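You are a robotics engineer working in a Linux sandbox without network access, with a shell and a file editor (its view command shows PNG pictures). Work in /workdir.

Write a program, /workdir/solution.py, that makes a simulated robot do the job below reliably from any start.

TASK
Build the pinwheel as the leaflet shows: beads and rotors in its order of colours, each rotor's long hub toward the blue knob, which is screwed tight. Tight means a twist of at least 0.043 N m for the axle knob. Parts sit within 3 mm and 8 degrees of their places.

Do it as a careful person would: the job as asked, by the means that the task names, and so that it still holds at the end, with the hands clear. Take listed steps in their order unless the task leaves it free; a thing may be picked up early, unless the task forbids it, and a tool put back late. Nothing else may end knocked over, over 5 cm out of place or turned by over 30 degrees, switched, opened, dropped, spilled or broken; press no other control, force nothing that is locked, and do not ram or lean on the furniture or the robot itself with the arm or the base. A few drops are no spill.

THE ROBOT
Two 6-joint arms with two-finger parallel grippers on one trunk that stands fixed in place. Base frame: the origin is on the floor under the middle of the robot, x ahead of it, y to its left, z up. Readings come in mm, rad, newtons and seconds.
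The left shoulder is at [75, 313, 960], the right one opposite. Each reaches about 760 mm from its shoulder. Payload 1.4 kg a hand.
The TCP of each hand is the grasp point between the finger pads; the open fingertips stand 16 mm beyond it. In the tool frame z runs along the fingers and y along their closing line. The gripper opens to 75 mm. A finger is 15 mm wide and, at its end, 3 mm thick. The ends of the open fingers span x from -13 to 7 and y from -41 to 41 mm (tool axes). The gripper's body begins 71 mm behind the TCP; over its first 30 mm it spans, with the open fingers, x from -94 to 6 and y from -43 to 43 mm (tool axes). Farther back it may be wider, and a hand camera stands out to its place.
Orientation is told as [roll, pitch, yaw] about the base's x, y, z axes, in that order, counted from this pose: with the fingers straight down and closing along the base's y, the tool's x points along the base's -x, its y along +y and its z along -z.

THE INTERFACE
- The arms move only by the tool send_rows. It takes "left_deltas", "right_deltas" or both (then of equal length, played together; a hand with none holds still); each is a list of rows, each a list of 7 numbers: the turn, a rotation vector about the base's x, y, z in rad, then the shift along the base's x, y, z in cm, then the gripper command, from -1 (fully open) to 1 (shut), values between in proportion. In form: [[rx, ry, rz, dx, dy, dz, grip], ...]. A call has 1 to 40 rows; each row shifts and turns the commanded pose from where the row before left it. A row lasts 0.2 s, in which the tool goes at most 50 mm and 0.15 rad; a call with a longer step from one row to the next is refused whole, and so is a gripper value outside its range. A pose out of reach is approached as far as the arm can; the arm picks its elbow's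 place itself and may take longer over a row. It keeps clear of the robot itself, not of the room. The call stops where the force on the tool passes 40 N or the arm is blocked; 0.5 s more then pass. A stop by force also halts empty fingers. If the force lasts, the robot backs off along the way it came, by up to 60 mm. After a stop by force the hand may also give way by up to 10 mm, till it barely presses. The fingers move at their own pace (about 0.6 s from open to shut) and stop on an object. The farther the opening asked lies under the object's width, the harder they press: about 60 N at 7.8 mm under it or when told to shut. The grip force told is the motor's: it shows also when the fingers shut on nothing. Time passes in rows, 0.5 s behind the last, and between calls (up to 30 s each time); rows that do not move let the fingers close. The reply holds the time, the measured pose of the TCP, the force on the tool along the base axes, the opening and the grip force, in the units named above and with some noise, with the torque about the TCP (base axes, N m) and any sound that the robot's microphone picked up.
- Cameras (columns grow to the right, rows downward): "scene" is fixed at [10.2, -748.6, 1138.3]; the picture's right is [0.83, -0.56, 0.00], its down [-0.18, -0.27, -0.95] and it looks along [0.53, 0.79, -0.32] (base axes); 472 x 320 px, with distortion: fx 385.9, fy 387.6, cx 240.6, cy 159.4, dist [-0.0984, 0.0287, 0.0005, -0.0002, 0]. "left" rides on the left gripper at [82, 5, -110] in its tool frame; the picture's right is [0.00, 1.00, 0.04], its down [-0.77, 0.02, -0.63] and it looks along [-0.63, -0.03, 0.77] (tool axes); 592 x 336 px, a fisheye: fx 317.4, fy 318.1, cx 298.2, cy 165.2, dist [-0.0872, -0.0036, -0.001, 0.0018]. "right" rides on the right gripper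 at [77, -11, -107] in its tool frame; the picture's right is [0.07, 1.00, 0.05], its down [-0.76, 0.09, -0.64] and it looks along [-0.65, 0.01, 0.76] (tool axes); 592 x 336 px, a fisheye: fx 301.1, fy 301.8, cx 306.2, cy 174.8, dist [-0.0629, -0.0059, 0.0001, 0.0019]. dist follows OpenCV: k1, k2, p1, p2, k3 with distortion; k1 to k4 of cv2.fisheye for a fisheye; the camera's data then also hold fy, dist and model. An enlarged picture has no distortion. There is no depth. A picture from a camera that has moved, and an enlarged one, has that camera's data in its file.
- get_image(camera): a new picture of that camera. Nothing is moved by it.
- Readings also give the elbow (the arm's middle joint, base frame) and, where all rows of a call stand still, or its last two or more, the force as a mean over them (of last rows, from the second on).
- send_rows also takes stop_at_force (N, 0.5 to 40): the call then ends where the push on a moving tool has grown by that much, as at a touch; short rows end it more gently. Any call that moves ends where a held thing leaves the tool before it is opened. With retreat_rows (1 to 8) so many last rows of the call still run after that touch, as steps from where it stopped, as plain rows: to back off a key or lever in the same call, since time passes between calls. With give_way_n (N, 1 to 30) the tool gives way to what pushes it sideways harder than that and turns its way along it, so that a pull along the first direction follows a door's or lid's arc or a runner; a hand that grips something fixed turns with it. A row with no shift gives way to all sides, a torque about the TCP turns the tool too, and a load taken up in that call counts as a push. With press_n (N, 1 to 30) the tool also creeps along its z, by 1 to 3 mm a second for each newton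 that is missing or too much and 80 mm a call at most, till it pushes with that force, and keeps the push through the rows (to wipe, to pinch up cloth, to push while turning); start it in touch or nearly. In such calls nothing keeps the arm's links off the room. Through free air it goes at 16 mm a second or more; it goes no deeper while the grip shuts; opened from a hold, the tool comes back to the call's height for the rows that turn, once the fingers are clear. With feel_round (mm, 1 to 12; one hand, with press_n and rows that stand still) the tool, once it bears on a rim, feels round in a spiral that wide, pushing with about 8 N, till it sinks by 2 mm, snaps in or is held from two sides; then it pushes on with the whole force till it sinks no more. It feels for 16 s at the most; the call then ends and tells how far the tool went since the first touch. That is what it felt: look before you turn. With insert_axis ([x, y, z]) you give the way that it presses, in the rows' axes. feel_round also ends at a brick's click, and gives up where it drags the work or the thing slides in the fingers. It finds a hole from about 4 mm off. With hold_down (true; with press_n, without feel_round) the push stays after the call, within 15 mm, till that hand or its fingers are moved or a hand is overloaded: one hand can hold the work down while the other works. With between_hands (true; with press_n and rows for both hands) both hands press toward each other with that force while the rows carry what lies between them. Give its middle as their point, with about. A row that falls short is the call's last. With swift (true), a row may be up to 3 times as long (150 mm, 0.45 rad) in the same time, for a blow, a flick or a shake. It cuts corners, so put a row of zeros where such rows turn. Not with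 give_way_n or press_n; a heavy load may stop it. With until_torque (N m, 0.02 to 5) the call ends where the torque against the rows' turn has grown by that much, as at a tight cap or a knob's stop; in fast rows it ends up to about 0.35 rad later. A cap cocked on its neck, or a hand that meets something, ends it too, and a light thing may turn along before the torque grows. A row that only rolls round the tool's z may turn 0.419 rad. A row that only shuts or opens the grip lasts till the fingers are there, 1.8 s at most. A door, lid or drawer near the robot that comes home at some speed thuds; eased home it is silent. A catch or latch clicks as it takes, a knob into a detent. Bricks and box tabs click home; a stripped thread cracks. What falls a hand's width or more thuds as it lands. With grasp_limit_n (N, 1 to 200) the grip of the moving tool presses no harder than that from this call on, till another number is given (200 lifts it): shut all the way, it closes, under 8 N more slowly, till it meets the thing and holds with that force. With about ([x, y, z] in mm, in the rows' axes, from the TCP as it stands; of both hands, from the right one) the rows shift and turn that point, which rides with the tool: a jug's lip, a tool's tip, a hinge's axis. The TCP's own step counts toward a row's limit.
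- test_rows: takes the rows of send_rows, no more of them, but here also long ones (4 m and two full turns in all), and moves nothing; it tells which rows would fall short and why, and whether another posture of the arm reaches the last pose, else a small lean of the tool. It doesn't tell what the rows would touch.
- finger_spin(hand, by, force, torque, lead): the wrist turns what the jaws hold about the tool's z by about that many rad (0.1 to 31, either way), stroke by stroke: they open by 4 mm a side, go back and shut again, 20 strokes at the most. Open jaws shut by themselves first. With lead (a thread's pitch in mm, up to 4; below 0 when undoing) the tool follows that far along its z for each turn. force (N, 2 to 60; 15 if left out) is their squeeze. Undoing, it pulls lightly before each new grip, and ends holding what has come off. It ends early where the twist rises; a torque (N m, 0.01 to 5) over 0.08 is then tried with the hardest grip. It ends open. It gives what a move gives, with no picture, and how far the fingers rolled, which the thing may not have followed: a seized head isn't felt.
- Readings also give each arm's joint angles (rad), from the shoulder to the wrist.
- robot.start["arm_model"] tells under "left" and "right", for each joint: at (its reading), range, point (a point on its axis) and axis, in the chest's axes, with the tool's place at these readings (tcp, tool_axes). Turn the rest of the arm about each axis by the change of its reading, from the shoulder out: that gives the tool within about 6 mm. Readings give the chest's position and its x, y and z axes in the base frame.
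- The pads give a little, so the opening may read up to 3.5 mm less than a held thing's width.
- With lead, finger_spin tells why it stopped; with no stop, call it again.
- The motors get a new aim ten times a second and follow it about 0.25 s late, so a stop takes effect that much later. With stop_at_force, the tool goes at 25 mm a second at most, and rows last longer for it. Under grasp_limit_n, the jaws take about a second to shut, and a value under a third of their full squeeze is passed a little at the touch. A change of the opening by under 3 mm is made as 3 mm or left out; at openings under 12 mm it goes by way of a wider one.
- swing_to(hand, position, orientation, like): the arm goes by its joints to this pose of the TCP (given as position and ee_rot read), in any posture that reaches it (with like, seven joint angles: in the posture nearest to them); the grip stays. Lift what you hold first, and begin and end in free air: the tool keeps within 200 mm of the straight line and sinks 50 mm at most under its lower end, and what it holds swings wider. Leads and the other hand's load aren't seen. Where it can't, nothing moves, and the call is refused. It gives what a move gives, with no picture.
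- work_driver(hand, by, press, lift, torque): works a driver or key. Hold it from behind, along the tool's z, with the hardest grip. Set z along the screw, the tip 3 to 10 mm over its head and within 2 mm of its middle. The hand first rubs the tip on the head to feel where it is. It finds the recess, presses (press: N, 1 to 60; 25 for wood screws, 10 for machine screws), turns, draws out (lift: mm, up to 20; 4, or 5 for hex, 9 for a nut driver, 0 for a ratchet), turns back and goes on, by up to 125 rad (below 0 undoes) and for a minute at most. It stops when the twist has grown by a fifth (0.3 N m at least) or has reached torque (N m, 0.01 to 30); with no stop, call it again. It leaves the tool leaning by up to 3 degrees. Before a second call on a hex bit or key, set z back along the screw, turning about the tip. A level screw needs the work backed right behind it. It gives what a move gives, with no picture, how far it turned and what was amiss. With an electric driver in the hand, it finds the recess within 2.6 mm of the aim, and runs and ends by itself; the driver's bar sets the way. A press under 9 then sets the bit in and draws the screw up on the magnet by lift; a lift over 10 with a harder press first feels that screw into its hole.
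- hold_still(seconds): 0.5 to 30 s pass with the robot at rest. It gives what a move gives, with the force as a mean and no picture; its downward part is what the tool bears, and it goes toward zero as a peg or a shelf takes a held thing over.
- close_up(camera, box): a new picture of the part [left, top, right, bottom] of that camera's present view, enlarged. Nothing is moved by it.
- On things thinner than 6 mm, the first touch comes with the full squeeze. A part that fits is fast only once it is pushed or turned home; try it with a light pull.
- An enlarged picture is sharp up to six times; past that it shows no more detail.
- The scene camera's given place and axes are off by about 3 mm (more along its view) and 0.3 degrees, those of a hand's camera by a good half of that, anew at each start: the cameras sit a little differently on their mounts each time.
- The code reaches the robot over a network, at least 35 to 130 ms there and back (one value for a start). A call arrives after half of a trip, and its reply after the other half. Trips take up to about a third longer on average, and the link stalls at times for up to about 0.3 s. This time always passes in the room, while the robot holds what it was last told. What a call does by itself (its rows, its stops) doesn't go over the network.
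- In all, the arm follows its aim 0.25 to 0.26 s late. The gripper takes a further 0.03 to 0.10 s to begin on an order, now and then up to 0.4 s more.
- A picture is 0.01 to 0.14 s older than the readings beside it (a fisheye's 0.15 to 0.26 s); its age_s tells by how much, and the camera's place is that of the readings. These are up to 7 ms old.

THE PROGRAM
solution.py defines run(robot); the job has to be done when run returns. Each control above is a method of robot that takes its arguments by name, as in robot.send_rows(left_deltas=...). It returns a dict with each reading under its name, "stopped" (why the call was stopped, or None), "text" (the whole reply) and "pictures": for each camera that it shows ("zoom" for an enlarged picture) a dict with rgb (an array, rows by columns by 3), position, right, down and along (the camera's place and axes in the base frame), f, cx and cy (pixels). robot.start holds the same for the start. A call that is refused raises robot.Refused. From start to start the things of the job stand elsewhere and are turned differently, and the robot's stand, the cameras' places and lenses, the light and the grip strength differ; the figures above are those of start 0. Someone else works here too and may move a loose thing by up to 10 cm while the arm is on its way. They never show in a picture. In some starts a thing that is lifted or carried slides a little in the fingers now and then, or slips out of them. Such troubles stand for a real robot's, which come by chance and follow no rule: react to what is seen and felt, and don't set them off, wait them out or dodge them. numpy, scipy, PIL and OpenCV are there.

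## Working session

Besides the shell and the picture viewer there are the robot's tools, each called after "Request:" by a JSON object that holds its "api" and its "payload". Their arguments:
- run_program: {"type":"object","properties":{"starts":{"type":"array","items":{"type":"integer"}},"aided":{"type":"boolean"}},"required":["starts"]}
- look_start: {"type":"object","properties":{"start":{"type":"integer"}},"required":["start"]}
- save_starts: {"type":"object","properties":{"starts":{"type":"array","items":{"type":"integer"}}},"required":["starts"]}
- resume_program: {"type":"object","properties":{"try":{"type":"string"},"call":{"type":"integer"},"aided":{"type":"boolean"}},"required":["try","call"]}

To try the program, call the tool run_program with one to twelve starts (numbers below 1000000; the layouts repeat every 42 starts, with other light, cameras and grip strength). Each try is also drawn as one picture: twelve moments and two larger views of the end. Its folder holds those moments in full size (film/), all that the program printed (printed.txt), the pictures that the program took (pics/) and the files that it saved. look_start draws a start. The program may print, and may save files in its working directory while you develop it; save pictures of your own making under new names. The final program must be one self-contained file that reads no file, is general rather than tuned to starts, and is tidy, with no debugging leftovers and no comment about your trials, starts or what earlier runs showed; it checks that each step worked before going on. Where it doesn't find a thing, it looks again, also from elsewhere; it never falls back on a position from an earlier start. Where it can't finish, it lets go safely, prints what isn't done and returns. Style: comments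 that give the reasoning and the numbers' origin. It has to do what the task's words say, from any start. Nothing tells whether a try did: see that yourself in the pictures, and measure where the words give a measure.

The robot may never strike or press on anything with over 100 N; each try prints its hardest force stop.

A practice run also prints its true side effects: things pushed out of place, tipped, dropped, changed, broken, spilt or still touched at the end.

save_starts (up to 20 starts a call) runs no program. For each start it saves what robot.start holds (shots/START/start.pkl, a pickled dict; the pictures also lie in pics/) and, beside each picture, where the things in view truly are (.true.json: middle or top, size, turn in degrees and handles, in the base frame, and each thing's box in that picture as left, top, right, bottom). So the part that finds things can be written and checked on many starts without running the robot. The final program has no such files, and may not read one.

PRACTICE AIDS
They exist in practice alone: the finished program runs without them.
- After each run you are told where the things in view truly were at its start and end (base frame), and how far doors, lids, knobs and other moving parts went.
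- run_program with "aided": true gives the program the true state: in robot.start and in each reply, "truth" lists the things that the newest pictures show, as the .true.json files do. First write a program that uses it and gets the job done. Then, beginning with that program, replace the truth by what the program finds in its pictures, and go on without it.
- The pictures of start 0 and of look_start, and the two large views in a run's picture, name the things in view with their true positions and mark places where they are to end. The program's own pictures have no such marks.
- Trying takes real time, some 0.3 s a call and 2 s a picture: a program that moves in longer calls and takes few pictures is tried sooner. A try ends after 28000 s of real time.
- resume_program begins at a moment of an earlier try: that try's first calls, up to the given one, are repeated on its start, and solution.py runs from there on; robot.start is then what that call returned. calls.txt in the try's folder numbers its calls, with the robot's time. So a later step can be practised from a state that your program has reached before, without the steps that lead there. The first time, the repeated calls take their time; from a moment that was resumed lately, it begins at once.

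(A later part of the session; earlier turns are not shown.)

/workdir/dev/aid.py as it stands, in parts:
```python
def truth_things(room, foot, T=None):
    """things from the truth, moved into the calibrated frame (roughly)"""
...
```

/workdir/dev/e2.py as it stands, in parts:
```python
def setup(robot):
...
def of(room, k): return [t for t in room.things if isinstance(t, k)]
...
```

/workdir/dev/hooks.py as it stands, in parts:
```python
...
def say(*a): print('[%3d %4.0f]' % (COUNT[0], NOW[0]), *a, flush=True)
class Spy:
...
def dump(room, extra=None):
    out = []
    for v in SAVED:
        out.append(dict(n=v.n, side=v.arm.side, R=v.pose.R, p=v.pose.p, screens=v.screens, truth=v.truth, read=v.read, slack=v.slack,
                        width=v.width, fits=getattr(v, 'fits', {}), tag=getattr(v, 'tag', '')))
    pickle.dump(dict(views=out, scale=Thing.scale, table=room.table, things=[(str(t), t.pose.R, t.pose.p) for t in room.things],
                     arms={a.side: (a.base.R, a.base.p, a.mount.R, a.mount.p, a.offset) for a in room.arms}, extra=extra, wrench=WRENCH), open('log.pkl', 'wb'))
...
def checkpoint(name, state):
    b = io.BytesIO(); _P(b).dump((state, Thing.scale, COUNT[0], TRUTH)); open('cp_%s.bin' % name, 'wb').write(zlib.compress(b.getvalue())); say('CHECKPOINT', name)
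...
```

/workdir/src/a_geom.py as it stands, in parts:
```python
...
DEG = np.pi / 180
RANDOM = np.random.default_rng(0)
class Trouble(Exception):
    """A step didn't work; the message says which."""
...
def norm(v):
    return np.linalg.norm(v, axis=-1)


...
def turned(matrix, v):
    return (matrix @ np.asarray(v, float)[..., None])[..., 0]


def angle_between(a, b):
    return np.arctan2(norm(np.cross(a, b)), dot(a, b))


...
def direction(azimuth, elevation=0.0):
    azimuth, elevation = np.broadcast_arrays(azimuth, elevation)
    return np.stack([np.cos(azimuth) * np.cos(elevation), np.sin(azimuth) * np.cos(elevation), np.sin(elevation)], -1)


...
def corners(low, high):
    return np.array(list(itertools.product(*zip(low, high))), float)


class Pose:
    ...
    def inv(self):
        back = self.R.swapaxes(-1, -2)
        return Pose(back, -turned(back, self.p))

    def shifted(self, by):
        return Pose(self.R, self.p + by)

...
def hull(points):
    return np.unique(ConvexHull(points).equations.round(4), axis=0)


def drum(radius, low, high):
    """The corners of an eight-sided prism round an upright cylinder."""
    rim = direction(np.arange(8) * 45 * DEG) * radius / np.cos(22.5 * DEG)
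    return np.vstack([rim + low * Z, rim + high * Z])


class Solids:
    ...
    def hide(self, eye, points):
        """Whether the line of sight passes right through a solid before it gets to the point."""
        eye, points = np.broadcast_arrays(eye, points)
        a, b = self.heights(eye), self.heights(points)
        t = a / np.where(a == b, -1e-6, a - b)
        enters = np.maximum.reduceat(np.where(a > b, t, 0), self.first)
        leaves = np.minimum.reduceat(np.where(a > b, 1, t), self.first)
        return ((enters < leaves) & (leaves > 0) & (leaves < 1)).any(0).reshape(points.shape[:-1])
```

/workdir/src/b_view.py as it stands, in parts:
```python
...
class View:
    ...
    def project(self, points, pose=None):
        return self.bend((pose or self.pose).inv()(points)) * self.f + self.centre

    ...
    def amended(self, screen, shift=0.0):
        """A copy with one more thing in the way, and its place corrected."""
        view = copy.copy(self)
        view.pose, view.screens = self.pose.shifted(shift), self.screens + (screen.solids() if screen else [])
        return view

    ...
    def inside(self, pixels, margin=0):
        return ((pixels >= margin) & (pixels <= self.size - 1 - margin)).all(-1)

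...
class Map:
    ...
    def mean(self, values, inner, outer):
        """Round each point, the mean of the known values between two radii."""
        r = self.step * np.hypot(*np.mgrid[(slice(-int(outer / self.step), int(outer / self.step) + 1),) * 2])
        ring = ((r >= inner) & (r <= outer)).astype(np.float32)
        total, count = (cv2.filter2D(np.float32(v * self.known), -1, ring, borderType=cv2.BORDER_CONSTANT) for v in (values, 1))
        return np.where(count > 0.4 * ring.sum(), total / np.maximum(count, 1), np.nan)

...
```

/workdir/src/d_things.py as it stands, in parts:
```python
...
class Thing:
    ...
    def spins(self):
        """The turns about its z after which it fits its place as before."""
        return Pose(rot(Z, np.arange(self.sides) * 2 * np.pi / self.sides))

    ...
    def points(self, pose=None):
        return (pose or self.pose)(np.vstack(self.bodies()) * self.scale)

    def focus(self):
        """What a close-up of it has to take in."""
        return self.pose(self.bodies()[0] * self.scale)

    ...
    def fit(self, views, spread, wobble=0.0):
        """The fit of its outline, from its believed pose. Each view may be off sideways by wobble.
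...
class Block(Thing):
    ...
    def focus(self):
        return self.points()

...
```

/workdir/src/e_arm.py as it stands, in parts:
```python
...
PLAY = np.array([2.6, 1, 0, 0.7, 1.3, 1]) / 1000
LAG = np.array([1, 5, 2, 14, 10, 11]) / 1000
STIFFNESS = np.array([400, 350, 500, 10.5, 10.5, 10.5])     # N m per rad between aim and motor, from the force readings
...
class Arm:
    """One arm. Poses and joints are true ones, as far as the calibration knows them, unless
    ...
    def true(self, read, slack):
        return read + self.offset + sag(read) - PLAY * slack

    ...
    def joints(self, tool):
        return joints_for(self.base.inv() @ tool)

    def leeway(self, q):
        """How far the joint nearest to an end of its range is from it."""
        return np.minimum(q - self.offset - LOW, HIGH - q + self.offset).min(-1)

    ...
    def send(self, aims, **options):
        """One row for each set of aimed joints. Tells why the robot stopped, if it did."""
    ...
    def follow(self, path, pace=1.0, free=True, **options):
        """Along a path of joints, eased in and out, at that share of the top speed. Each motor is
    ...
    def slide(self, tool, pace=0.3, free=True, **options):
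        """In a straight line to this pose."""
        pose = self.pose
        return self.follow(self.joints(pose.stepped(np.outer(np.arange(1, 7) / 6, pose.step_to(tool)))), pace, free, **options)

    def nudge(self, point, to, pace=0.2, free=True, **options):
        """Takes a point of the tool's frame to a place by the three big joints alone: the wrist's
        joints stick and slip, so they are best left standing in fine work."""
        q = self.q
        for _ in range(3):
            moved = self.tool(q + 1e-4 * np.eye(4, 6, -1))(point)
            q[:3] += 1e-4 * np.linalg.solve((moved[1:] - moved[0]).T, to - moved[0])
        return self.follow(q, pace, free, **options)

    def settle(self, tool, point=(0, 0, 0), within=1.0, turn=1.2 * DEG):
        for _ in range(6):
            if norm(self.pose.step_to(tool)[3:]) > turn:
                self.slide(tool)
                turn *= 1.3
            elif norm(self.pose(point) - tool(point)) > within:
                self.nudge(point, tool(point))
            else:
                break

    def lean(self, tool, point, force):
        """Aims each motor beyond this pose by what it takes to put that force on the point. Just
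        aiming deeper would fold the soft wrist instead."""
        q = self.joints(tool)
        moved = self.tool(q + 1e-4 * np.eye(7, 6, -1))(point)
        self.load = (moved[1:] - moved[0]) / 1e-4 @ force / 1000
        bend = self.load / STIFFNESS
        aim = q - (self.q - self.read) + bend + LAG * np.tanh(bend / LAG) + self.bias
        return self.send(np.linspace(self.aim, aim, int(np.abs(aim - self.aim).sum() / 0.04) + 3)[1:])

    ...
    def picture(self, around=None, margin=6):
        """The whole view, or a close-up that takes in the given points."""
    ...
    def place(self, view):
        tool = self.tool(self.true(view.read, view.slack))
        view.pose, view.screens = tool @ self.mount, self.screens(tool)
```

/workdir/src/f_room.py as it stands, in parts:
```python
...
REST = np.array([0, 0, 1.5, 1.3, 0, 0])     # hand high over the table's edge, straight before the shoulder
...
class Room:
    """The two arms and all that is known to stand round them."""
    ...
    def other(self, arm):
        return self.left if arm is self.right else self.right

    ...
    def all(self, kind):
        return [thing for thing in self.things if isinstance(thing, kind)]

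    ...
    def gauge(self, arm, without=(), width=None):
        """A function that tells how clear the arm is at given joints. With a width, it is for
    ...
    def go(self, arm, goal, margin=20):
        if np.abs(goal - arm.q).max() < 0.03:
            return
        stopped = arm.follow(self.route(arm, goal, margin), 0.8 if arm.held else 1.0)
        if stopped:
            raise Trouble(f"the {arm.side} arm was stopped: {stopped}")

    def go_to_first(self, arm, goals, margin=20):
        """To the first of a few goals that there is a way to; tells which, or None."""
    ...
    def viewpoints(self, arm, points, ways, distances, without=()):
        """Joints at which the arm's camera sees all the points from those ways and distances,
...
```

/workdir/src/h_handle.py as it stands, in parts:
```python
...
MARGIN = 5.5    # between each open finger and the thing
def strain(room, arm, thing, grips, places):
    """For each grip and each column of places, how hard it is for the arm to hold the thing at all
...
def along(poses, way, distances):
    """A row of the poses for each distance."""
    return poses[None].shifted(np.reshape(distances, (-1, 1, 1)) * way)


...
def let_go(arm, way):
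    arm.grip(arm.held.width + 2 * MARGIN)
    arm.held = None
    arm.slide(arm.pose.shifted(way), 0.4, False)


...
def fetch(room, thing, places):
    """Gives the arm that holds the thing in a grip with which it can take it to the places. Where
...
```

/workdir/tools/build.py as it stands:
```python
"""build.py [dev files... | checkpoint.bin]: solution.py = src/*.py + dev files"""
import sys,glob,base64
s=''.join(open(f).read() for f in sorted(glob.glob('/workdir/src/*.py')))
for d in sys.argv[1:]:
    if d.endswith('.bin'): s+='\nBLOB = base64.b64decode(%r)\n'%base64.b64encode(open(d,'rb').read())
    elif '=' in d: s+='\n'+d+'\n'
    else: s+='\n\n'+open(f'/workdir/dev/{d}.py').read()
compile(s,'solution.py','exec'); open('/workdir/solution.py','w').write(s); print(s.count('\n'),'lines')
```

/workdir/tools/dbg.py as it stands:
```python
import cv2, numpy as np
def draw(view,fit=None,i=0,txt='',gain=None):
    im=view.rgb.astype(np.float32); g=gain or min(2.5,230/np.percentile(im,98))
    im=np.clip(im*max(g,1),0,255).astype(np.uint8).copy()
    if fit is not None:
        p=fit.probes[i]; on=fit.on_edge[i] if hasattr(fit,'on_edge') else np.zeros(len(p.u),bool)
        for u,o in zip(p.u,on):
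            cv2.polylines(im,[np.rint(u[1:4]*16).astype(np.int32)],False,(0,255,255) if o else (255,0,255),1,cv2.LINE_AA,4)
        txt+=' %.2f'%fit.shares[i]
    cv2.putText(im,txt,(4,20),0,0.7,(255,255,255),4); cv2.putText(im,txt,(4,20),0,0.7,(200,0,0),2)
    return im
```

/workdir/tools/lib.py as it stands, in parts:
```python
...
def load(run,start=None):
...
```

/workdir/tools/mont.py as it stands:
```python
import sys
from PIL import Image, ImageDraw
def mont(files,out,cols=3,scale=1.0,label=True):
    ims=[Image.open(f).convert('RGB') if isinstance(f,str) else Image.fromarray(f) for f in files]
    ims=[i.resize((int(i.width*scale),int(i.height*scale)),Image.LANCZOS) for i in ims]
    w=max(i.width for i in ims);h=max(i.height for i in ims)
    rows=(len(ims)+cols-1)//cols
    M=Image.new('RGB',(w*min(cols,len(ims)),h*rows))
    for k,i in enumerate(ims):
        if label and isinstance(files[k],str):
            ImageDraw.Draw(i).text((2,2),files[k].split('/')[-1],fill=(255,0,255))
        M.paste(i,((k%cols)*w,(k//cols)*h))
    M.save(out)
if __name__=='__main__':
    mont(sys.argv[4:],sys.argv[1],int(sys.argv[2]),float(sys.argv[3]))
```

```bash
cd /workdir && cat > /tmp/a.py <<'E'
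exec(open('/workdir/tools/lib.py').read())
np.set_printoptions(precision=1,suppress=True,linewidth=220)
D=[]
for f in sorted(glob.glob('runs/*/log.pkl')):
    try: L=pickle.load(open(f,'rb'))
    except Exception as e: continue
    if not isinstance(L,dict) or 'wrench' not in L: continue
    prev={}
    for n,side,st,aim,read,w in L['wrench']:
        if side in prev and not st: D.append((side=='left',read-prev[side],aim-read,read))
        prev[side]=read
    print(f,len(L['wrench']))
left=np.array([d[0] for d in D]); mv=np.array([d[1] for d in D]); lag=np.array([d[2] for d in D])*1e3; q=np.array([d[3] for d in D])
for s in (0,1):
  for j in range(6):
    out=[]
    for lo,hi in ((-9,-.3),(-.3,-.08),(-.08,-.02),(.02,.08),(.08,.3),(.3,9)):
        m=(mv[:,j]>lo)&(mv[:,j]<hi)&(left==s)
        out.append('%5.1f±%3.1f(%d)'%(np.median(lag[m,j]),1.48*np.median(abs(lag[m,j]-np.median(lag[m,j]))),m.sum()))
    print(s,j+1,*out)
E
python3 /tmp/a.py 2>/dev/null
```

```text
runs/016_start1/log.pkl 22
runs/017_start1/log.pkl 0
runs/018_start1/log.pkl 68
runs/019_start1/log.pkl 149
runs/020_start1/log.pkl 0
runs/021_start1/log.pkl 2
runs/022_start1/log.pkl 2
runs/023_start1/log.pkl 137
runs/024_start1/log.pkl 72
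0 1   2.4±3.0(9)   3.5±1.7(9)   4.4±2.5(10)   5.0±5.8(10)   5.0±1.4(12)   4.4±2.4(9)
0 2  -1.0±3.9(16)   1.1±3.7(18)   3.2±2.3(4)   6.5±4.1(36)   4.4±3.2(15)   5.6±2.6(14)
0 3  -7.6±5.5(12)  -5.4±3.1(8)  -9.0±5.8(34)  -0.9±2.9(14)  -0.6±3.2(10)  -1.9±4.2(15)
0 4 -17.5±3.2(14) -14.4±6.5(8)  -9.6±10.8(24)  12.9±0.0(1)  13.0±7.8(15)  14.6±1.6(11)
0 5 -14.0±4.2(11) -10.4±1.7(5) -11.7±6.5(10)  11.2±0.0(1)   4.6±3.6(8)  13.6±6.6(11)
0 6  -8.6±4.5(17)  -1.9±0.3(3)  -1.1±0.0(1)  11.6±2.2(11)  10.6±5.7(2)  17.9±3.6(14)
1 1  -0.8±3.4(15)   0.3±2.9(6)   0.2±2.5(2)   3.1±0.4(5)   1.3±1.0(8)   0.1±3.2(12)
1 2  -1.6±2.4(14)  -1.5±3.1(16)   0.2±4.8(9)   6.3±2.7(24)   7.5±3.2(19)   5.5±3.3(10)
1 3  -3.8±8.0(23)   0.6±3.1(5)  -5.8±5.7(8)   1.3±3.5(22)   0.5±4.0(8)   1.8±3.3(17)
1 4 -16.6±5.7(22) -10.3±8.2(17) -13.0±11.7(19)  24.8±24.6(3)  11.0±5.5(12)  12.8±6.5(20)
1 5 -14.0±3.5(14)  -9.0±4.1(9)  -5.0±8.9(2)   9.9±4.3(4)  10.5±3.0(6)  12.1±3.5(14)
1 6 -10.9±2.3(18) -12.2±0.9(5)   nan±nan(0)  -9.3±0.4(2)  16.0±6.1(2)  13.3±3.0(20)
```

```bash
cd /workdir && ls shots shots/1 shots/1/pics start0/pics runs/023_start1 | head -80; cat > /tmp/a.py <<'E'
import json,glob
for s in range(20):
    T={}
    for f in glob.glob(f'/workdir/shots/{s}/pics/*.true.json'):
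        J=json.load(open(f))
        for t in (J if isinstance(J,list) else J['things']): T[(t['name'],tuple(t['centre']))]=t
    print(s,[(t['name'][-5:],t['tilt']) for t in T.values() if abs(t.get('tilt',0))>1], [(t['centre'],t['yaw']) for t in T.values() if 'foot' in t['name']])
E
python3 /tmp/a.py
```

```text
runs/023_start1:
calls.txt
cp_a18.bin
cp_a43.bin
cp_a68.bin
cp_a93.bin
f0237_Spacer.jpg
f0250_Spacer.jpg
f0263_Block.jpg
f0263_Spacer.jpg
f0265_Block.jpg
f0265_Spacer.jpg
f0267_Block.jpg
f0267_Spacer.jpg
f0269_Block.jpg
f0269_Spacer.jpg
f0277_Spacer.jpg
f0284_Rotor.jpg
f0301_Block.jpg
f0301_Rotor.jpg
f0303_Block.jpg
f0303_Rotor.jpg
f0305_Block.jpg
f0307_Block.jpg
f0307_Rotor.jpg
f0315_Rotor.jpg
f0322_Rotor.jpg
f0336_Block.jpg
f0336_Rotor.jpg
f0338_Block.jpg
f0340_Block.jpg
f0340_Rotor.jpg
f0342_Block.jpg
f0342_Rotor.jpg
f0350_Rotor.jpg
f0353_Block.jpg
f0353_Rotor.jpg
f0355_Block.jpg
f0355_Rotor.jpg
f0357_Block.jpg
f0357_Rotor.jpg
f0359_Block.jpg
f0359_Rotor.jpg
f0365_Rotor.jpg
f0372_Rotor.jpg
f0385_Block.jpg
f0387_Block.jpg
f0387_Rotor.jpg
f0389_Block.jpg
f0391_Block.jpg
f0391_Rotor.jpg
f0399_Rotor.jpg
f0407_Spacer.jpg
film
film.png
log.pkl
pics
printed.txt
solution.py

shots:
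0
1
10
11
12
13
14
15
16
17
18
19
2
3
4
5
6
7
8
0 [('stick', 90), ('block', 91)] [([577.0, -6.0, 760.0], -73.0)]
1 [('stick', 87), ('block', 90)] [([411.0, -30.0, 757.0], -44.0)]
2 [('stick', 90), ('block', 90)] [([418.0, -98.0, 752.0], 151.0)]
3 [('stick', 90), ('block', 89)] [([527.0, -79.0, 762.0], -138.0)]
4 [('stick', 90), ('block', 90)] [([524.0, 51.0, 759.0], 148.0)]
5 [('stick', 90), ('block', 90)] [([485.0, 85.0, 751.0], -21.0)]
6 [('stick', 87), ('block', 90)] [([553.0, -158.0, 747.0], -84.0)]
7 [('stick', 87), ('block', 89)] [([587.0, -46.0, 756.0], -60.0)]
8 [('stick', 93), ('block', 89)] [([571.0, -159.0, 758.0], -23.0)]
9 [('stick', 90), ('block', 91), ('rotor', 2)] [([560.0, -10.0, 756.0], -159.0)]
10 [('stick', 90), ('block', 90), ('rotor', 2)] [([465.0, -66.0, 763.0], -148.0)]
11 [('stick', 87), ('block', 90), ('rotor', 7)] [([475.0, -106.0, 753.0], 62.0)]
12 [('stick', 90), ('block', 89)] [([379.0, -117.0, 753.0], 127.0)]
13 [('stick', 87), ('block', 91)] [([459.0, -72.0, 748.0], -82.0)]
14 [('stick', 90), ('block', 89)] [([399.0, -72.0, 749.0], -38.0)]
15 [('stick', 90), ('block', 91)] [([451.0, -118.0, 746.0], -157.0)]
16 [('stick', 90), ('block', 89)] [([478.0, 0.0, 751.0], 163.0)]
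17 [('stick', 90), ('block', 88), ('rotor', 2)] [([503.0, 67.0, 750.0], 95.0)]
18 [('stick', 90), ('block', 89)] [([512.0, 55.0, 753.0], 167.0)]
19 [('stick', 90), ('block', 90), ('rotor', 6)] [([461.0, 12.0, 762.0], -25.0)]
```

View /workdir/start0/pics/000_scene.png

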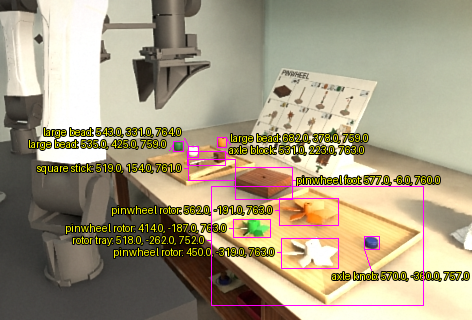

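```bash
cd /workdir && python3 - <<'E'
import re
def sub(f,a,b):
    s=open(f).read(); assert s.count(a)==1,(f,a,s.count(a)); open(f,'w').write(s.replace(a,b))
open('tools/ed.py','w').write('''def sub(f,a,b):
    f='/workdir/'+f; s=open(f).read(); assert s.count(a)==1,(f,a,s.count(a)); open(f,'w').write(s.replace(a,b))
def between(f,a,b,new):
    f='/workdir/'+f; s=open(f).read(); assert s.count(a)==1,(f,a,s.count(a)); i=s.index(a); j=s.index(b,i+1) if b else len(s); open(f,'w').write(s[:i]+new+s[j:])
''')
exec(open('tools/ed.py').read())
sub('src/e_arm.py','LAG = np.array([1, 5, 2, 14, 10, 11]) / 1000','LAG = np.array([0.7, 3.5, 3.5, 14, 11, 11]) / 1000')
between('src/e_arm.py','    def nudge(self','    def settle(self','''    def nudge(self, point, to, pace=0.2, free=True, **options):
        """Takes a point of the tool's frame to a place by the three big joints alone: the wrist's
        joints stick and slip, so they are best left standing in fine work."""
        q = self.q
        for _ in range(3):
            q[:3] += np.linalg.solve(self.levers(q, point)[:3].T, to - self.tool(q)(point))
        return self.follow(q, pace, free, **options)

    def creep(self, point, by):
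        """Like nudge, but slowly and from the present aim, so the friction stays taken up as it is."""
        step = np.r_[np.linalg.solve(self.levers(self.q, point)[:3].T, by), 0, 0, 0]
        return self.send(np.linspace(self.aim, self.aim + step, int(norm(by) / 1.5) + 2)[1:])

''')
sub('src/e_arm.py','''        moved = self.tool(q + 1e-4 * np.eye(7, 6, -1))(point)
        self.load = (moved[1:] - moved[0]) / 1e-4 @ force / 1000
''','''        self.load = self.levers(q, point) @ force / 1000
''')
sub('src/e_arm.py','''    def leeway(self, q):''','''    def levers(self, q, point):
        """How a point of the tool's frame moves with each joint, mm per rad."""
        moved = self.tool(q + 1e-4 * np.eye(7, 6, -1))(point)
        return (moved[1:] - moved[0]) / 1e-4

    def leeway(self, q):''')
sub('src/a_geom.py','''        """Whether the line of sight passes right through a solid before it gets to the point."""''','''        """Whether the line of sight passes right through a solid before it gets to the point, or
        ends deep in one: solids are drawn generously, and may take in a neighbour's edge."""''')
sub('src/a_geom.py','''        return ((enters < leaves) & (leaves > 0) & (leaves < 1)).any(0).reshape(points.shape[:-1])''','''        deep = np.maximum.reduceat(b, self.first) < -3
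        return ((enters < leaves) & (leaves > 0) & (leaves < 1) | deep).any(0).reshape(points.shape[:-1])''')
E
cat > src/i_join.py <<'E'


# ---------------------------------------------------------------- joining two parts
# The arm alone gets a part to within 2 to 5 mm of its place. So the other hand's camera looks
# at the part and its host from two sides, and the part's grasp is corrected by what it sees.

def from_two_sides(room, eye, host, without, shoot, read):
    """Takes the camera round the host's mouth, until read makes sense of what shoot got at two
    places well apart. The newest pictures come first."""
    n, mouth = 6000, host.mouth()
    ways = turned(mouth.R, direction(RANDOM.uniform(-np.pi, np.pi, n), np.arcsin(RANDOM.uniform(*host.sights, n))))
    far = 150 + 320 * RANDOM.uniform(size=n) ** 2
    q, i = room.viewpoints(eye, mouth(corners((-6, -6, 0.5), (6, 6, 10))), ways, far, without)
    clear = room.gauge(eye)(q) > 25
    q, ways, far = q[clear], ways[i][clear], far[i][clear]
    # Best are near views that take in all of the host, with the table as a plain background.
    seen = eye.lens.inside(eye.lens.project(host.focus(), eye.tool(q) @ eye.mount)).mean(1)
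    cost = far / 200 - 2 * seen - np.minimum(ways[:, 2], 0.3)
    visits = []
    for _ in range(min(5, len(q))):
        partners = [way for way, _ in visits] or ways
        order = np.argsort(cost + 1 / (norm(np.cross(ways[:, None], partners)).max(1) + 0.01) + 0.3 * norm(q - eye.q))
        went = room.go_to_first(eye, q[order])
        way = ways[order[went or 0]]
        cost += 2 * (angle_between(ways, way) < 0.25)
        if went is not None:
            views = shoot()
            for other_way, other_views in visits:
                result = norm(np.cross(way, other_way)) > 0.4 and read(views + other_views)
                if result:
                    return result
            visits.append((way, views))


class Joint:
    """A held thing on its way onto or into a host. Depths count from the host's mouth."""

    def __init__(self, room, arm, host, spin):
        self.room, self.arm, self.eye = room, arm, room.other(arm)
        self.thing, self.host, self.spin = arm.held, host, spin
        self.squint = np.zeros(3)   # how far the watching camera is off, where it stands now

    goal = property(lambda self: self.host.mouth() @ self.spin)
    depth = property(lambda self: -self.goal.inv()(self.thing.pose.p)[2])

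    def tool(self, depth):
        return self.goal.shifted(-np.multiply.outer(depth, self.goal.z)) @ self.arm.grasp.inv()

    def pictures(self):
        """Close-ups of the mouth and of the whole host."""
        frames = self.goal(drum(18, -35, 35)), self.host.focus()
        return [self.room.picture(self.eye, frame, [self.thing, self.host]) for frame in frames]

    def read(self, views, host_spread, wobble):
        """The fits of host and thing, or None if either is in doubt."""
        host = self.host.fit([view.amended(self.thing) for view in views], host_spread, wobble)
        close = [view.amended(self.host, -shift) for view, shift in zip(views, host.shifts)][::2]
        thing = self.thing.fit(close, self.thing.held_spread, wobble / 3)
        if host.share > 0.55 and min(thing.shares) > 0.55:
            return host, thing

    def measure(self):
        fits = from_two_sides(self.room, self.eye, self.host, [self.thing, self.host], self.pictures,
                              lambda views: self.read(views, self.host.standing_spread, 0.6))
        if not fits:
            raise Trouble(f"the {self.thing} isn't seen at the {self.host}")
        self.host.pose, self.thing.pose, self.squint = fits[0].pose, fits[1].pose, fits[0].shifts[0]
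        self.arm.grasp = self.arm.pose.inv() @ self.thing.pose

    def glance(self):
        """Where the thing is against the mouth, as seen from where the camera stands."""
        views = [view.amended(None, -self.squint) for view in self.pictures()]
        fits = self.read(views, np.multiply(self.host.standing_spread, [2, 1, 0.3, 1, 1, 1]), 0)
        if fits:
            return (self.host.mouth(fits[0].pose) @ self.spin).inv()(fits[1].pose.p)

    def is_on(self, depth):
        at = self.glance()
        return at is not None and -at[2] > depth and norm(at[:2]) < 4

    def approach(self):
        self.room.go(self.arm, self.arm.joints(self.tool(-25)))
        self.stand_off()

    def stand_off(self):
        self.arm.slide(self.tool(-9), free=False)
        self.arm.settle(self.tool(-9), self.arm.grasp.p, 2.5)

    def run_up(self, bite):
        """Each move ends about 0.7 mm off at random. Steps that all go the same way share the same
        friction, so their misses can be averaged. On the level axle, a touch tips the pinwheel up
        and folds the wrist down; a part that comes a little high is helped on by that."""
        arm, point, axis = self.arm, self.arm.grasp.p, self.goal.z
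        marks = self.goal.p - np.outer([-15, -10, -7, -4.5, -2, bite], axis) + 0.8 * (Z - axis[2] * axis)
        arm.settle(self.tool(-7), point, 5)
        arm.nudge(point, marks[0])
        arm.nudge(point, marks[1])
        for here, there, share in zip(marks[1:], marks[2:], (0.8, 0.5, 0.4, 0.3)):
            arm.creep(point, there - here + share * (here - self.thing.pose.p))

    def enter(self, deep=0):
        """Just in, which does no harm if it misses; then, for loose parts, so deep that there is no doubt."""
        for attempt in range(8):
            if attempt % 2 == 0:
                self.measure()
            self.run_up(4.5)
            if self.is_on(1.3):
                if not deep:
                    return
                self.arm.slide(self.tool(deep), 0.1, False)
                if self.is_on(deep - 4):
                    return
            self.stand_off()
        raise Trouble(f"the {self.thing} doesn't go onto the {self.host}")

    def reach(self, depth):
        """How much of that depth the arm can follow, with room to open the fingers."""
        depths = np.linspace(self.depth, depth, 40)
        q = self.arm.joints(self.tool(depths))
        clearance = self.room.gauge(self.arm, [self.thing], self.thing.width + 2 * MARGIN)
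        return depths[np.cumprod((clearance(q) > 0) & (self.arm.leeway(q) > 0.03))[1:].sum()]

    def thread(self, depth):
        """Slides a loose part toward its depth. Its weight or the next part does the rest."""
        self.enter(14)
        self.arm.slide(self.tool(self.reach(depth - 1)), 0.2, False)
        let_go(self.arm, (20 + self.depth) * self.goal.z)
        self.thing.pose = self.goal.shifted(-depth * self.goal.z)
E
cat > dev/e6.py <<'E'
def tr(*names): return [(t['name'][-5:], t['centre'], t['yaw'], t['tilt']) for t in TRUTH['now'] if any(n in t['name'] for n in names) and t['centre'][2] > 0]
_pick = pick
def pick(*a):
    r = _pick(*a); arm = r[0]; g = arm.grasp.inv(); say('picked', arm.held, arm.side, g.p, g.z, 'w', arm.width, round(arm.held.width, 1)); return r
_gl = Joint.glance
def gl(s): r = _gl(s); say('  glance', r, 'believed', s.goal.inv()(s.thing.pose.p)); return r
Joint.glance = gl
_cr = Arm.creep; J = []
def cr(s, *a): r = _cr(s, *a); say('     creep', J[-1].goal.inv()(s.held.pose.p)); return r
Arm.creep = cr
def refresh(room, thing):
    room.go(room.left, REST); room.go(room.right, REST); room.picture(room.left); room.picture(room.right)
    T = SAVED[-1].truth + SAVED[-2].truth + [t for t in TRUTH['all'] if 'foot' in t['name']]
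    c = [t for t in truth_things(room, room.all(Foot)[0], T) if type(t) is type(thing) and t.colour == thing.colour and t.pose.p[2] < room.table + 20]
    thing.pose = min(c, key=lambda t: norm(t.pose.p - thing.pose.p)).pose
def run(robot):
    room = None
    try:
        robot, room, foot = setup(robot); stick = of(room, Stick)[0]; block = of(room, Block)[0]; VERB[0] = True
        R = {r.colour: r for r in of(room, Rotor)}; S = of(room, Spacer); depth = 102.4
        for thing in (S[0], R['orange'], R['white'], R['green'], S[1], room.all(Knob)[0]):
            if thing.pose.p[2] < 900:
                mouth = block.mouth(); places = along(mouth @ thing.spins(), mouth.z, [25, -min(depth, 45)])
                try: arm = fetch(room, thing, places)
                except Trouble: refresh(room, thing); arm = fetch(room, thing, places)
                joint = Joint(room, arm, block, thing.spins()[strain(room, arm, thing, arm.grasp.inv()[None], places).argmin()]); J.append(joint)
                joint.approach()
                if isinstance(thing, Knob):
                    joint.measure(); checkpoint('knob', joint); break
                joint.thread(depth * Thing.scale); room.picture(arm); say(tr('foot', 'block'))
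                checkpoint('a%d' % (depth - thing.height), room)
            depth -= thing.height
    except Exception: traceback.print_exc()
    if room: dump(room)
E
python3 tools/build.py hooks aid e2 e6 runs/023_start1/cp_a68.bin 'Arm.load=np.zeros(6)'
```

```text
1661 lines
```

Request:
{"api": "resume_program", "payload": {"try": "023_start1", "call": 320, "aided": true}}

```text
start 1: the program ran to its end; ended at 816 s after 125 calls; force stops 0; side effects: pinwheel white is still touched; picture: runs/025_start1/film.png
truly, at the start (base frame, mm): pinwheel foot middle [411.0, -30.0, 757.0], turned -44.0 degrees; square stick middle [382.0, 133.0, 757.0], turned 93.0 degrees; axle block middle [382.0, 176.0, 762.0], turned -76.0 degrees; pinwheel rotor middle [527.0, -226.0, 760.0], turned 8.0 degrees; large bead middle [407.0, 261.0, 761.0], turned -143.0 degrees; pinwheel rotor middle [446.0, -392.0, 760.0], turned -55.0 degrees; large bead middle [283.0, 374.0, 756.0], turned 47.0 degrees; pinwheel rotor middle [361.0, -264.0, 760.0], turned -94.0 degrees; large bead middle [277.0, 292.0, 761.0], turned 120.0 degrees; axle spacer middle [209.0, 195.0, 746.0], turned 92.0 degrees; axle spacer middle [350.0, 224.0, 751.0], turned 178.0 degrees; axle knob middle [514.0, -351.0, 754.0], turned -178.0 degrees; stick parts tray middle [369.0, 200.0, 752.0], turned -76.0 degrees; rotor tray middle [486.0, -308.0, 749.0], turned -79.0 degrees; pinwheel leaflet middle [713.0, 53.0, 874.0], turned -73.0 degrees
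truly, at the end (base frame, mm): pinwheel foot middle [411.0, -30.0, 757.0], turned -44.0 degrees; square stick middle [410.0, -31.0, 842.0], turned 46.0 degrees; axle block middle [373.0, -70.0, 931.0], turned -44.0 degrees; pinwheel rotor middle [385.0, -58.0, 934.0], turned -43.0 degrees; large bead middle [411.0, -30.0, 788.0], turned -113.0 degrees; pinwheel rotor middle [313.0, -132.0, 932.0], turned 138.0 degrees; large bead middle [411.0, -31.0, 818.0], turned -102.0 degrees; pinwheel rotor middle [361.0, -264.0, 760.0], turned -94.0 degrees; large bead middle [411.0, -30.0, 847.0], turned 158.0 degrees; axle spacer middle [397.0, -45.0, 935.0], turned 134.0 degrees; axle spacer middle [350.0, 224.0, 751.0], turned 178.0 degrees; axle knob middle [514.0, -351.0, 754.0], turned -178.0 degrees; rotor tray middle [486.0, -308.0, 749.0], turned -79.0 degrees; stick parts tray middle [369.0, 200.0, 752.0], turned -76.0 degrees
7.5]
[399  755]      creep [ 3.5 -0.8  3.3]
[400  756]      creep [ 0.6 -0.2  2.3]
[401  758]      creep [-0.7 -1.7 -4.7]
[403  758]     fit brown block [402, 403] [ 2.4 -1.  -0. ] [0.1 0.4 0.6] [48 46]
[403  758]     fit white rotor [402] [-0.7  1.  -0.5] [-0.1  0.   0. ] [82]
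[403  758]   glance None believed [-0.7 -1.7 -4.7]
[408  766]      creep [-1.2 -0.3  8. ]
[409  767]      creep [-0.   1.1  4.3]
[410  768]      creep [0.7 0.7 2.6]
[411  769]      creep [ 3.5  0.8 -6.1]
[413  769]     fit brown block [412, 413] [-0.1  0.2  0. ] [-0.  -1.6 -0.3] [77 49]
[413  769]     fit white rotor [412] [-0.5 -0.2 -0.2] [-0.2  0.2  0. ] [93]
[413  769]   glance [-0.2  0.3 -5.6] believed [ 3.5  0.8 -6.1]
[416  773]     fit brown block [415, 416] [ 2.4 -0.5 -0. ] [0.1 0.5 0.9] [53 43]
[416  773]     fit white rotor [415] [-0.4  0.1 -0.4] [-0.1  0.   0. ] [68]
[416  773]   glance None believed [ -1.2  -1.3 -14. ]
[423  786]     fit brown block [422, 423, 419, 420] [ 0.   1.3 -2.3] [ 0.3 -0.6 -0.2] [93 76 86 62]
[423  786]     fit white rotor [422, 419] [1.2 0.1 1. ] [-0.4 -0.2  0. ] [97 23]
[426  792]     fit brown block [425, 426, 419, 420] [-1.   0.3 -1.4] [ 0.3  0.  -0.1] [46 86 80 60]
[426  792]     fit white rotor [425, 419] [-0.  -0.2 -1.8] [-0.2 -0.3  0. ] [100  93]
[429  798]      creep [ 0.9 -0.8  6.8]
[430  799]      creep [-1.3  0.9  5.5]
[431  800]      creep [-1.   0.4  3.6]
[432  801]      creep [-0.2  1.2 -3.9]
[434  801]     fit brown block [433, 434] [-3.6 -1.9  0.3] [-0.   0.1 -0.3] [60 92]
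[434  801]     fit white rotor [433] [-1.3  0.4  0.1] [-0.2  0.   0. ] [78]
[434  801]   glance [-1.6 -1.  -0.2] believed [-0.2  1.2 -3.9]
[439  810]      creep [-1.3  0.5  8. ]
[440  811]      creep [ 1.4 -0.4  3.4]
[441  812]      creep [-0.5  1.1  3.2]
[442  813]      creep [-1.6 -1.3 -3.1]
[444  813]     fit brown block [443, 444] [-2.9 -0.9  0.2] [-0.2 -0.8  0.6] [56 86]
[444  813]     fit white rotor [443] [-1.7  0.1  0.2] [-0.2  0.2  0. ] [87]
[444  813]   glance [-5.1 -0.7  0.4] believed [-1.6 -1.3 -3.1]
Traceback (most recent call last):
  File "solution.py", line 1653, in run
    joint.thread(depth * Thing.scale); room.picture(arm); say(tr('foot', 'block'))
    ~~~~~~~~~~~~^^^^^^^^^^^^^^^^^^^^^
  File "solution.py", line 1441, in thread
    self.enter(14)
    ~~~~~~~~~~^^^^
  File "solution.py", line 1430, in enter
    raise Trouble(f"the {self.thing} doesn't go onto the {self.host}")
<run_path>.Trouble: the white rotor doesn't go onto the brown block
```

```bash
cd /workdir && head -c -2400 runs/025_start1/printed.txt | cut -c1-130; cd runs/025_start1; python3 ../../tools/mont.py ../../v/m.png 4 0.6 f0402_Block.jpg f0403_Block.jpg f0412_Block.jpg f0413_Block.jpg f0415_Block.jpg f0416_Block.jpg f0419_Block.jpg f0420_Block.jpg f0425_Block.jpg f0426_Block.jpg f0433_Block.jpg f0434_Block.jpg
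```

```text
[322  632]     fit white rotor [322] [-0.  -0.6  0. ] [-0.  0.  0.] [100]
[330  643] picked white rotor right [ 5.  -0.  30.8] [-0.4  0.  -0.9] w 17.9 19.7
[338  665]     fit brown block [337, 338, 334, 335] [2.6 0.6 0.3] [-0.3  2.7 -0.1] [83 78 47 92]
[338  665]     fit white rotor [337, 334] [ 0.4 -3.   4.6] [-0.2 -0.1  0. ] [93 27]
[341  673]     fit brown block [340, 341, 334, 335] [1.4 1.  0.2] [-0.1  2.6  0. ] [86 76 65 87]
[341  673]     fit white rotor [340, 334] [ 1.1 -1.5 -0.1] [0.1 0.2 0. ] [100  94]
[345  681]      creep [2.1 0.5 6.4]
[346  682]      creep [ 0.4 -0.4  5. ]
[347  683]      creep [0.4 0.4 2.2]
[348  684]      creep [ 0.8 -0.3 -4.9]
[350  684]     fit brown block [349, 350] [-4.7 -0.3 -0.1] [0.  0.1 0.7] [83 64]
[350  684]     fit white rotor [349] [-1.   0.7 -0.2] [0.2 0.1 0. ] [70]
[350  684]   glance [ 0.   1.6 -0.4] believed [ 0.8 -0.3 -4.9]
[355  692]      creep [0.3 1.3 7.6]
[356  693]      creep [-0.8  0.4  5.6]
[357  694]      creep [-2.6  1.3  4. ]
[358  695]      creep [-0.5 -0.3 -4. ]
[360  695]     fit brown block [359, 360] [-3.8 -0.3 -0.1] [0.1 0.2 0.5] [83 72]
[360  695]     fit white rotor [359] [-1.   1.   0.1] [0.2 0.1 0. ] [76]
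[360  695]   glance [-1.   1.3 -0.2] believed [-0.5 -0.3 -4. ]
[367  707]     fit brown block [366, 367, 363, 364] [-0.9 -0.3  0.2] [-0.3  0.  -0. ] [91 80 79 58]
[367  707]     fit white rotor [366, 363] [-0.2  0.2  0.6] [0.2 0.1 0. ] [100  97]
[370  712]      creep [ 1.6 -0.   6.3]
[371  714]      creep [-0.6 -0.2  5.2]
[372  714]      creep [ 0.5 -0.4  1.4]
[373  716]      creep [-1.9  1.9 -2.9]
[375  716]     fit brown block [374, 375] [-3.4 -0.  -0.4] [ 0.1 -1.4 -0.1] [95 81]
[375  716]     fit white rotor [374] [-0.7 -0.9 -0.6] [-0.1 -0.1  0. ] [89]
[375  716]   glance [-5.1  0.8  0.4] believed [-1.9  1.9 -2.9]
[380  724]      creep [0.7 1.5 7. ]
[381  725]      creep [-2.5  1.5  6.4]
[382  726]      creep [-0.6  1.4  2.4]
[383  728]      creep [ 1.5 -0.3 -4.6]
[385  728]     fit brown block [384, 385] [-0.1 -0.1 -0.2] [-0.1 -0.2 -0.1] [85 73]
[385  728]     fit white rotor [384] [-1.8 -0.7 -0.5] [-0.9  0.   0. ] [84]
[385  728]   glance [-0.5 -1.2 -4.9] believed [ 1.5 -0.3 -4.6]
[388  732]     fit brown block [387, 388] [-4.9 -0.3 -0.3] [ 0.1 -0.  -0.1] [75 83]
[388  732]     fit white rotor [387] [-0.6 -0.9 -0.6] [-0.3 -0.4  0. ] [74]
[388  732]   glance [-1.4 -1.4 -9. ] believed [ -1.1   0.  -13.3]
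[395  749]     fit brown block [394, 395, 391, 392] [1.  0.2 0.7] [0.  0.  0.1] [100  49  61  91]
[395  749]     fit white rotor [394, 391] [0.2 0.  1. ] [-0. -0.  0.] [100 100]
[398  754]      creep [-0.8  0.1  7.5]
[399  755]      creep [ 3.5 -0.8  3.3]
[400  756]      creep [ 0.6 -0.2  2.3]
[401  758]      c
```

View /workdir/v/m.png

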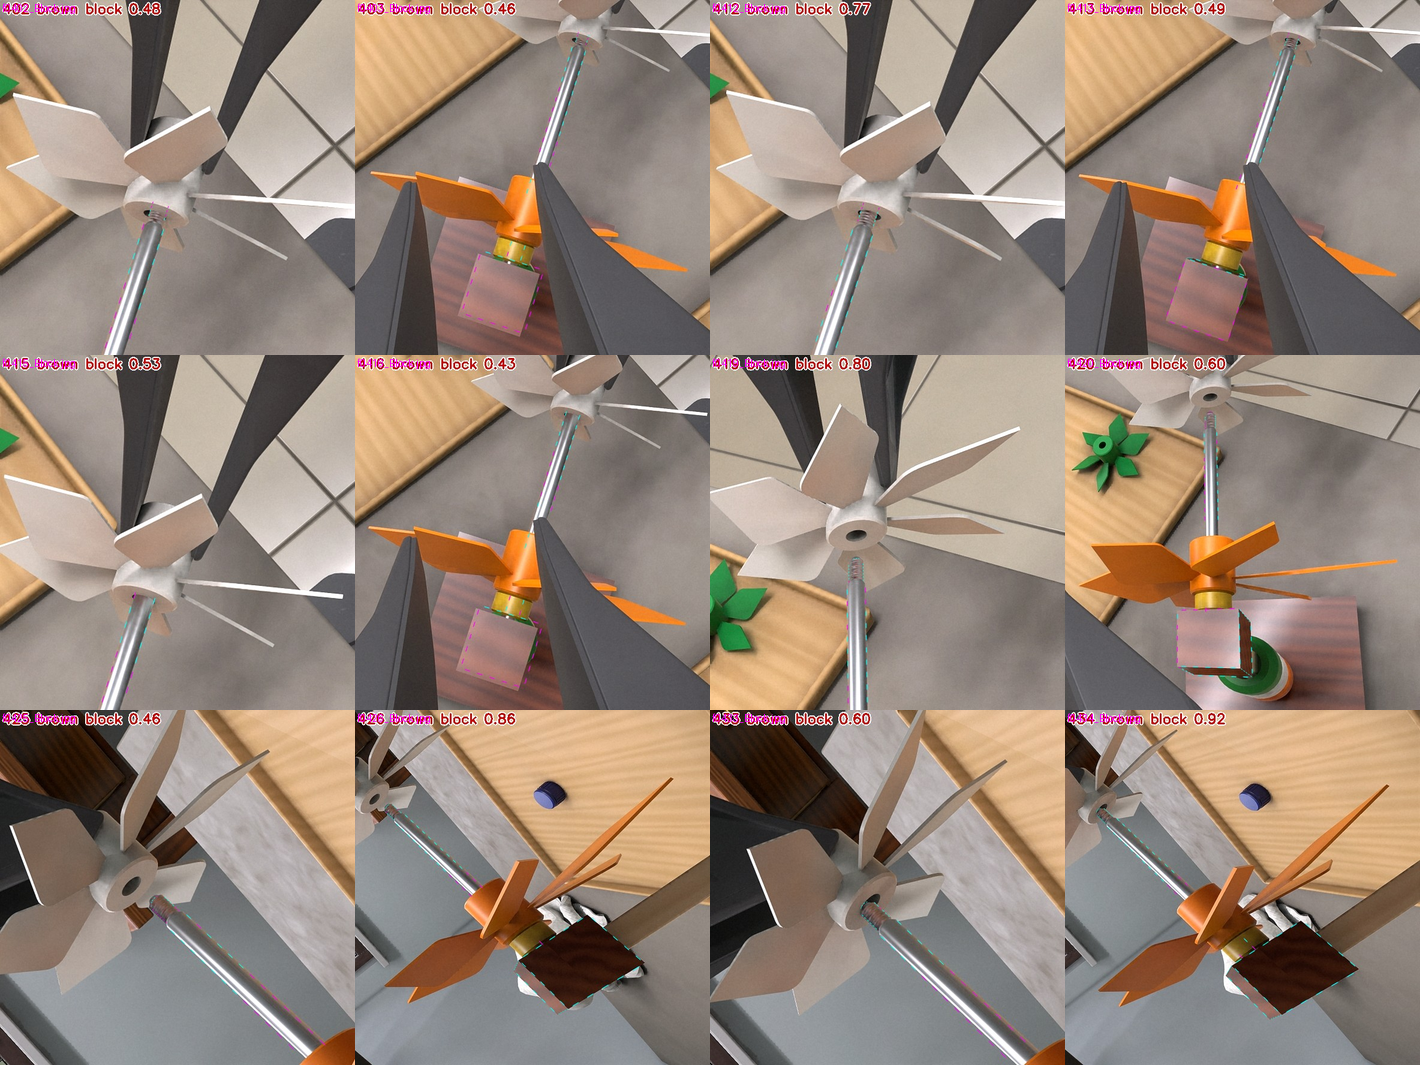

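```bash
cd /workdir && cat dev/e0.py dev/e4.py; ls runs; for r in 001 002 003 004 005 006; do for d in runs/${r}_*; do echo "== $d $(wc -l < $d/calls.txt)"; grep -o "stop_at_force\|give_way_n\|press_n\|swift" $d/solution.py | sort | uniq -c; done; done 2>/dev/null | head -40; sed -n 345,349p runs/025_start1/calls.txt | cut -c1-300
```

```text
def run(robot):
    robot = Spy(robot); room = Room(robot); room.table = 740
    room.unknown = [hull(corners((150, -900, 0), (1500, 900, 830))), hull(corners((470, -900, 0), (1500, 900, 1060)))]
    try:
        for arm, s in ((room.left, 1), (room.right, -1)): room.go(arm, REST)
        for arm, s in ((room.left, 1), (room.right, -1)):
            room.look_from(arm, corners((400, -140, 770), (560, 60, 771)), np.array([-0.55, s * 0.4, 1]), 0.15, 480, margin=40)
            say(arm.q / DEG, arm.pose.p, (arm.pose @ arm.mount).p)
            room.picture(arm); room.picture(arm, corners((320, -220, 770), (640, 140, 771)))
            room.go(arm, REST)
    except Exception: traceback.print_exc()
    dump(room)
def run(robot):
    room = None
    try:
        robot = Spy(robot); room, arm, goal = restore(robot, BLOB); stick = arm.held; foot = of(room, Foot)[0]
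        T = lambda h: goal.shifted(h * goal.z) @ arm.grasp.inv()
        frame = goal(corners((-45, -45, 0), (45, 45, 90)))
        STIFFNESS[:3] = 130
        def tr():
            room.picture(room.other(arm), frame)
            return [(t['centre'], t['tilt']) for t in TRUTH['now'] if 'square' in t['name'] or 'foot' in t['name']]
        for F in (0, 1, 2, 3, 4, 5, 6, 7, 8, 9, 10, 6, 3, 0):
            arm.lean(T(stick.pose.p[2] - goal.p[2]), arm.pose.inv()(goal.p), -F * Z); say('lean', F, dd(goal, stick.pose), 'F', arm.force, tr())
            if F in (3, 6):
                for _ in range(2): arm.send([arm.aim] * 8); say('  wait', dd(goal, stick.pose), 'F', arm.force)
    except Exception: traceback.print_exc()
    if room: dump(room)
002_start1
003_start1
004_start1
005_start0
005_start5
005_start6
006_start13
007_start6
008_start0
009_start1
009_start2
009_start3
010_start1
010_start3
011_start1
011_start3
011_start6
012_start1
012_start3
013_start1
013_start3
013_start6
014_start1
015_start1
016_start1
017_start1
018_start1
019_start1
020_start1
021_start1
022_start1
023_start1
024_start1
025_start1
== runs/001_* 
== runs/002_start1 
== runs/003_start1 15
== runs/004_start1 74
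== runs/005_start0 268
== runs/005_start5 267
== runs/005_start6 268
== runs/006_start13 63
      1 stop_at_force
345 681.0 s send_rows
346 681.9 s send_rows
347 682.9 s send_rows
348 684.4 s send_rows
349 684.9 s close_up
```

```bash
cd /workdir && cat > dev/j1.py <<'E'
def run(robot):
    robot = Spy(robot); room = Room(robot); room.table = 740; arm = room.right; LOG = {}
    room.unknown = [hull(corners((150, -900, 0), (1500, 900, 830))), hull(corners((570, -900, 0), (1500, 900, 1060)))]
    room.go(arm, np.array([20, -20, 150, -13, 20, -8]) * DEG)
    def series(name, n, rows, **k):
        out = []
        for i in range(n):
            r = robot.send_rows(right_deltas=[[*x, -1] for x in rows(i)], **k)
            out.append([*r['right_position'], *r['right_ee_rot'], *r['right_joint angles']])
        LOG[name] = out = np.array(out); t = np.arange(n); A = np.c_[np.ones(n), t, t % 2]
        res = out[:, :3] - A @ np.linalg.lstsq(A, out[:, :3], rcond=None)[0]
        say(name, 'sd', (res.std(0) * 100).round(), 'step sd', (np.diff(res, axis=0).std(0) * 100).round())
    s = lambda i: 1 - 2 * (i % 2); zero = [0] * 6
    series('zero', 6, lambda i: [zero])
    for d in (.001, .01, .03, .1): series('step%g' % d, 16, lambda i: [[0, 0, 0, d, 0, 0]])
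    alt = lambda i: [[0, 0, 0, .3 * s(i), 0, 0]]
    series('alt', 16, alt)
    series('alt+zeros', 14, lambda i: alt(i) + [zero] * 4)
    series('alt slow', 14, lambda i: [[0, 0, 0, .03 * s(i), 0, 0]] * 10)
    series('force', 14, alt, stop_at_force=35)
    series('give', 14, alt, give_way_n=30)
    series('swift', 14, alt, swift=True)
    series('big', 14, lambda i: [[0, 0, 0, 1.5 * s(i), 0, 0]])
    series('roll', 14, lambda i: [[*(arm.pose.z * .05 * s(i)), 0, 0, 0]])
    pickle.dump(LOG, open('jit.pkl', 'wb'))
E
python3 tools/build.py hooks j1
```

```text
1546 lines
```

Request:
{"api": "run_program", "payload": {"starts": [1], "aided": true}}

```text
start 1: the program ran to its end; ended at 180 s after 185 calls; force stops 0; side effects: none; picture: runs/026_start1/film.png
truly, at the start (base frame, mm): pinwheel foot middle [411.0, -30.0, 757.0], turned -44.0 degrees; square stick middle [382.0, 133.0, 757.0], turned 93.0 degrees; axle block middle [382.0, 176.0, 762.0], turned -76.0 degrees; pinwheel rotor middle [527.0, -226.0, 760.0], turned 8.0 degrees; large bead middle [407.0, 261.0, 761.0], turned -143.0 degrees; pinwheel rotor middle [446.0, -392.0, 760.0], turned -55.0 degrees; large bead middle [283.0, 374.0, 756.0], turned 47.0 degrees; pinwheel rotor middle [361.0, -264.0, 760.0], turned -94.0 degrees; large bead middle [277.0, 292.0, 761.0], turned 120.0 degrees; axle spacer middle [209.0, 195.0, 746.0], turned 92.0 degrees; axle spacer middle [350.0, 224.0, 751.0], turned 178.0 degrees; axle knob middle [514.0, -351.0, 754.0], turned -178.0 degrees; stick parts tray middle [369.0, 200.0, 752.0], turned -76.0 degrees; rotor tray middle [486.0, -308.0, 749.0], turned -79.0 degrees; pinwheel leaflet middle [713.0, 53.0, 874.0], turned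 -73.0 degrees
truly, at the end (base frame, mm): pinwheel foot middle [411.0, -30.0, 757.0], turned -44.0 degrees; square stick middle [382.0, 133.0, 757.0], turned 93.0 degrees; axle block middle [382.0, 176.0, 762.0], turned -76.0 degrees; pinwheel rotor middle [527.0, -226.0, 760.0], turned 8.0 degrees; large bead middle [407.0, 261.0, 761.0], turned -143.0 degrees; pinwheel rotor middle [446.0, -392.0, 760.0], turned -55.0 degrees; large bead middle [283.0, 374.0, 756.0], turned 47.0 degrees; pinwheel rotor middle [361.0, -264.0, 760.0], turned -94.0 degrees; large bead middle [277.0, 292.0, 761.0], turned 120.0 degrees; axle spacer middle [209.0, 195.0, 746.0], turned 92.0 degrees; axle spacer middle [350.0, 224.0, 751.0], turned 178.0 degrees; axle knob middle [514.0, -351.0, 754.0], turned -178.0 degrees; stick parts tray middle [369.0, 200.0, 752.0], turned -76.0 degrees; rotor tray middle [486.0, -308.0, 749.0], turned -79.0 degrees; pinwheel leaflet middle [713.0, 53.0, 874.0], turned -73.0 degrees
[  7    9] zero sd [0. 0. 0.] step sd [0. 0. 0.]
[ 23   21] step0.001 sd [0. 3. 0.] step sd [0. 2. 0.]
[ 39   33] step0.01 sd [21. 17. 24.] step sd [15. 18. 21.]
[ 55   45] step0.03 sd [32. 22. 72.] step sd [40. 40. 78.]
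[ 71   57] step0.1 sd [44. 30. 69.] step sd [38. 38. 79.]
[ 87   69] alt sd [26. 39. 63.] step sd [42. 63. 84.]
[101   91] alt+zeros sd [27. 38. 44.] step sd [44. 37. 72.]
[115  127] alt slow sd [34. 21. 51.] step sd [49. 25. 85.]
[129  137] force sd [31. 39. 84.] step sd [50. 40. 59.]
[143  148] give sd [32. 21. 60.] step sd [41. 37. 94.]
[157  158] swift sd [22. 21. 78.] step sd [ 30.  27. 111.]
[171  169] big sd [58. 59. 84.] step sd [83. 92. 67.]
[185  180] roll sd [40. 33. 43.] step sd [58. 38. 58.]
```

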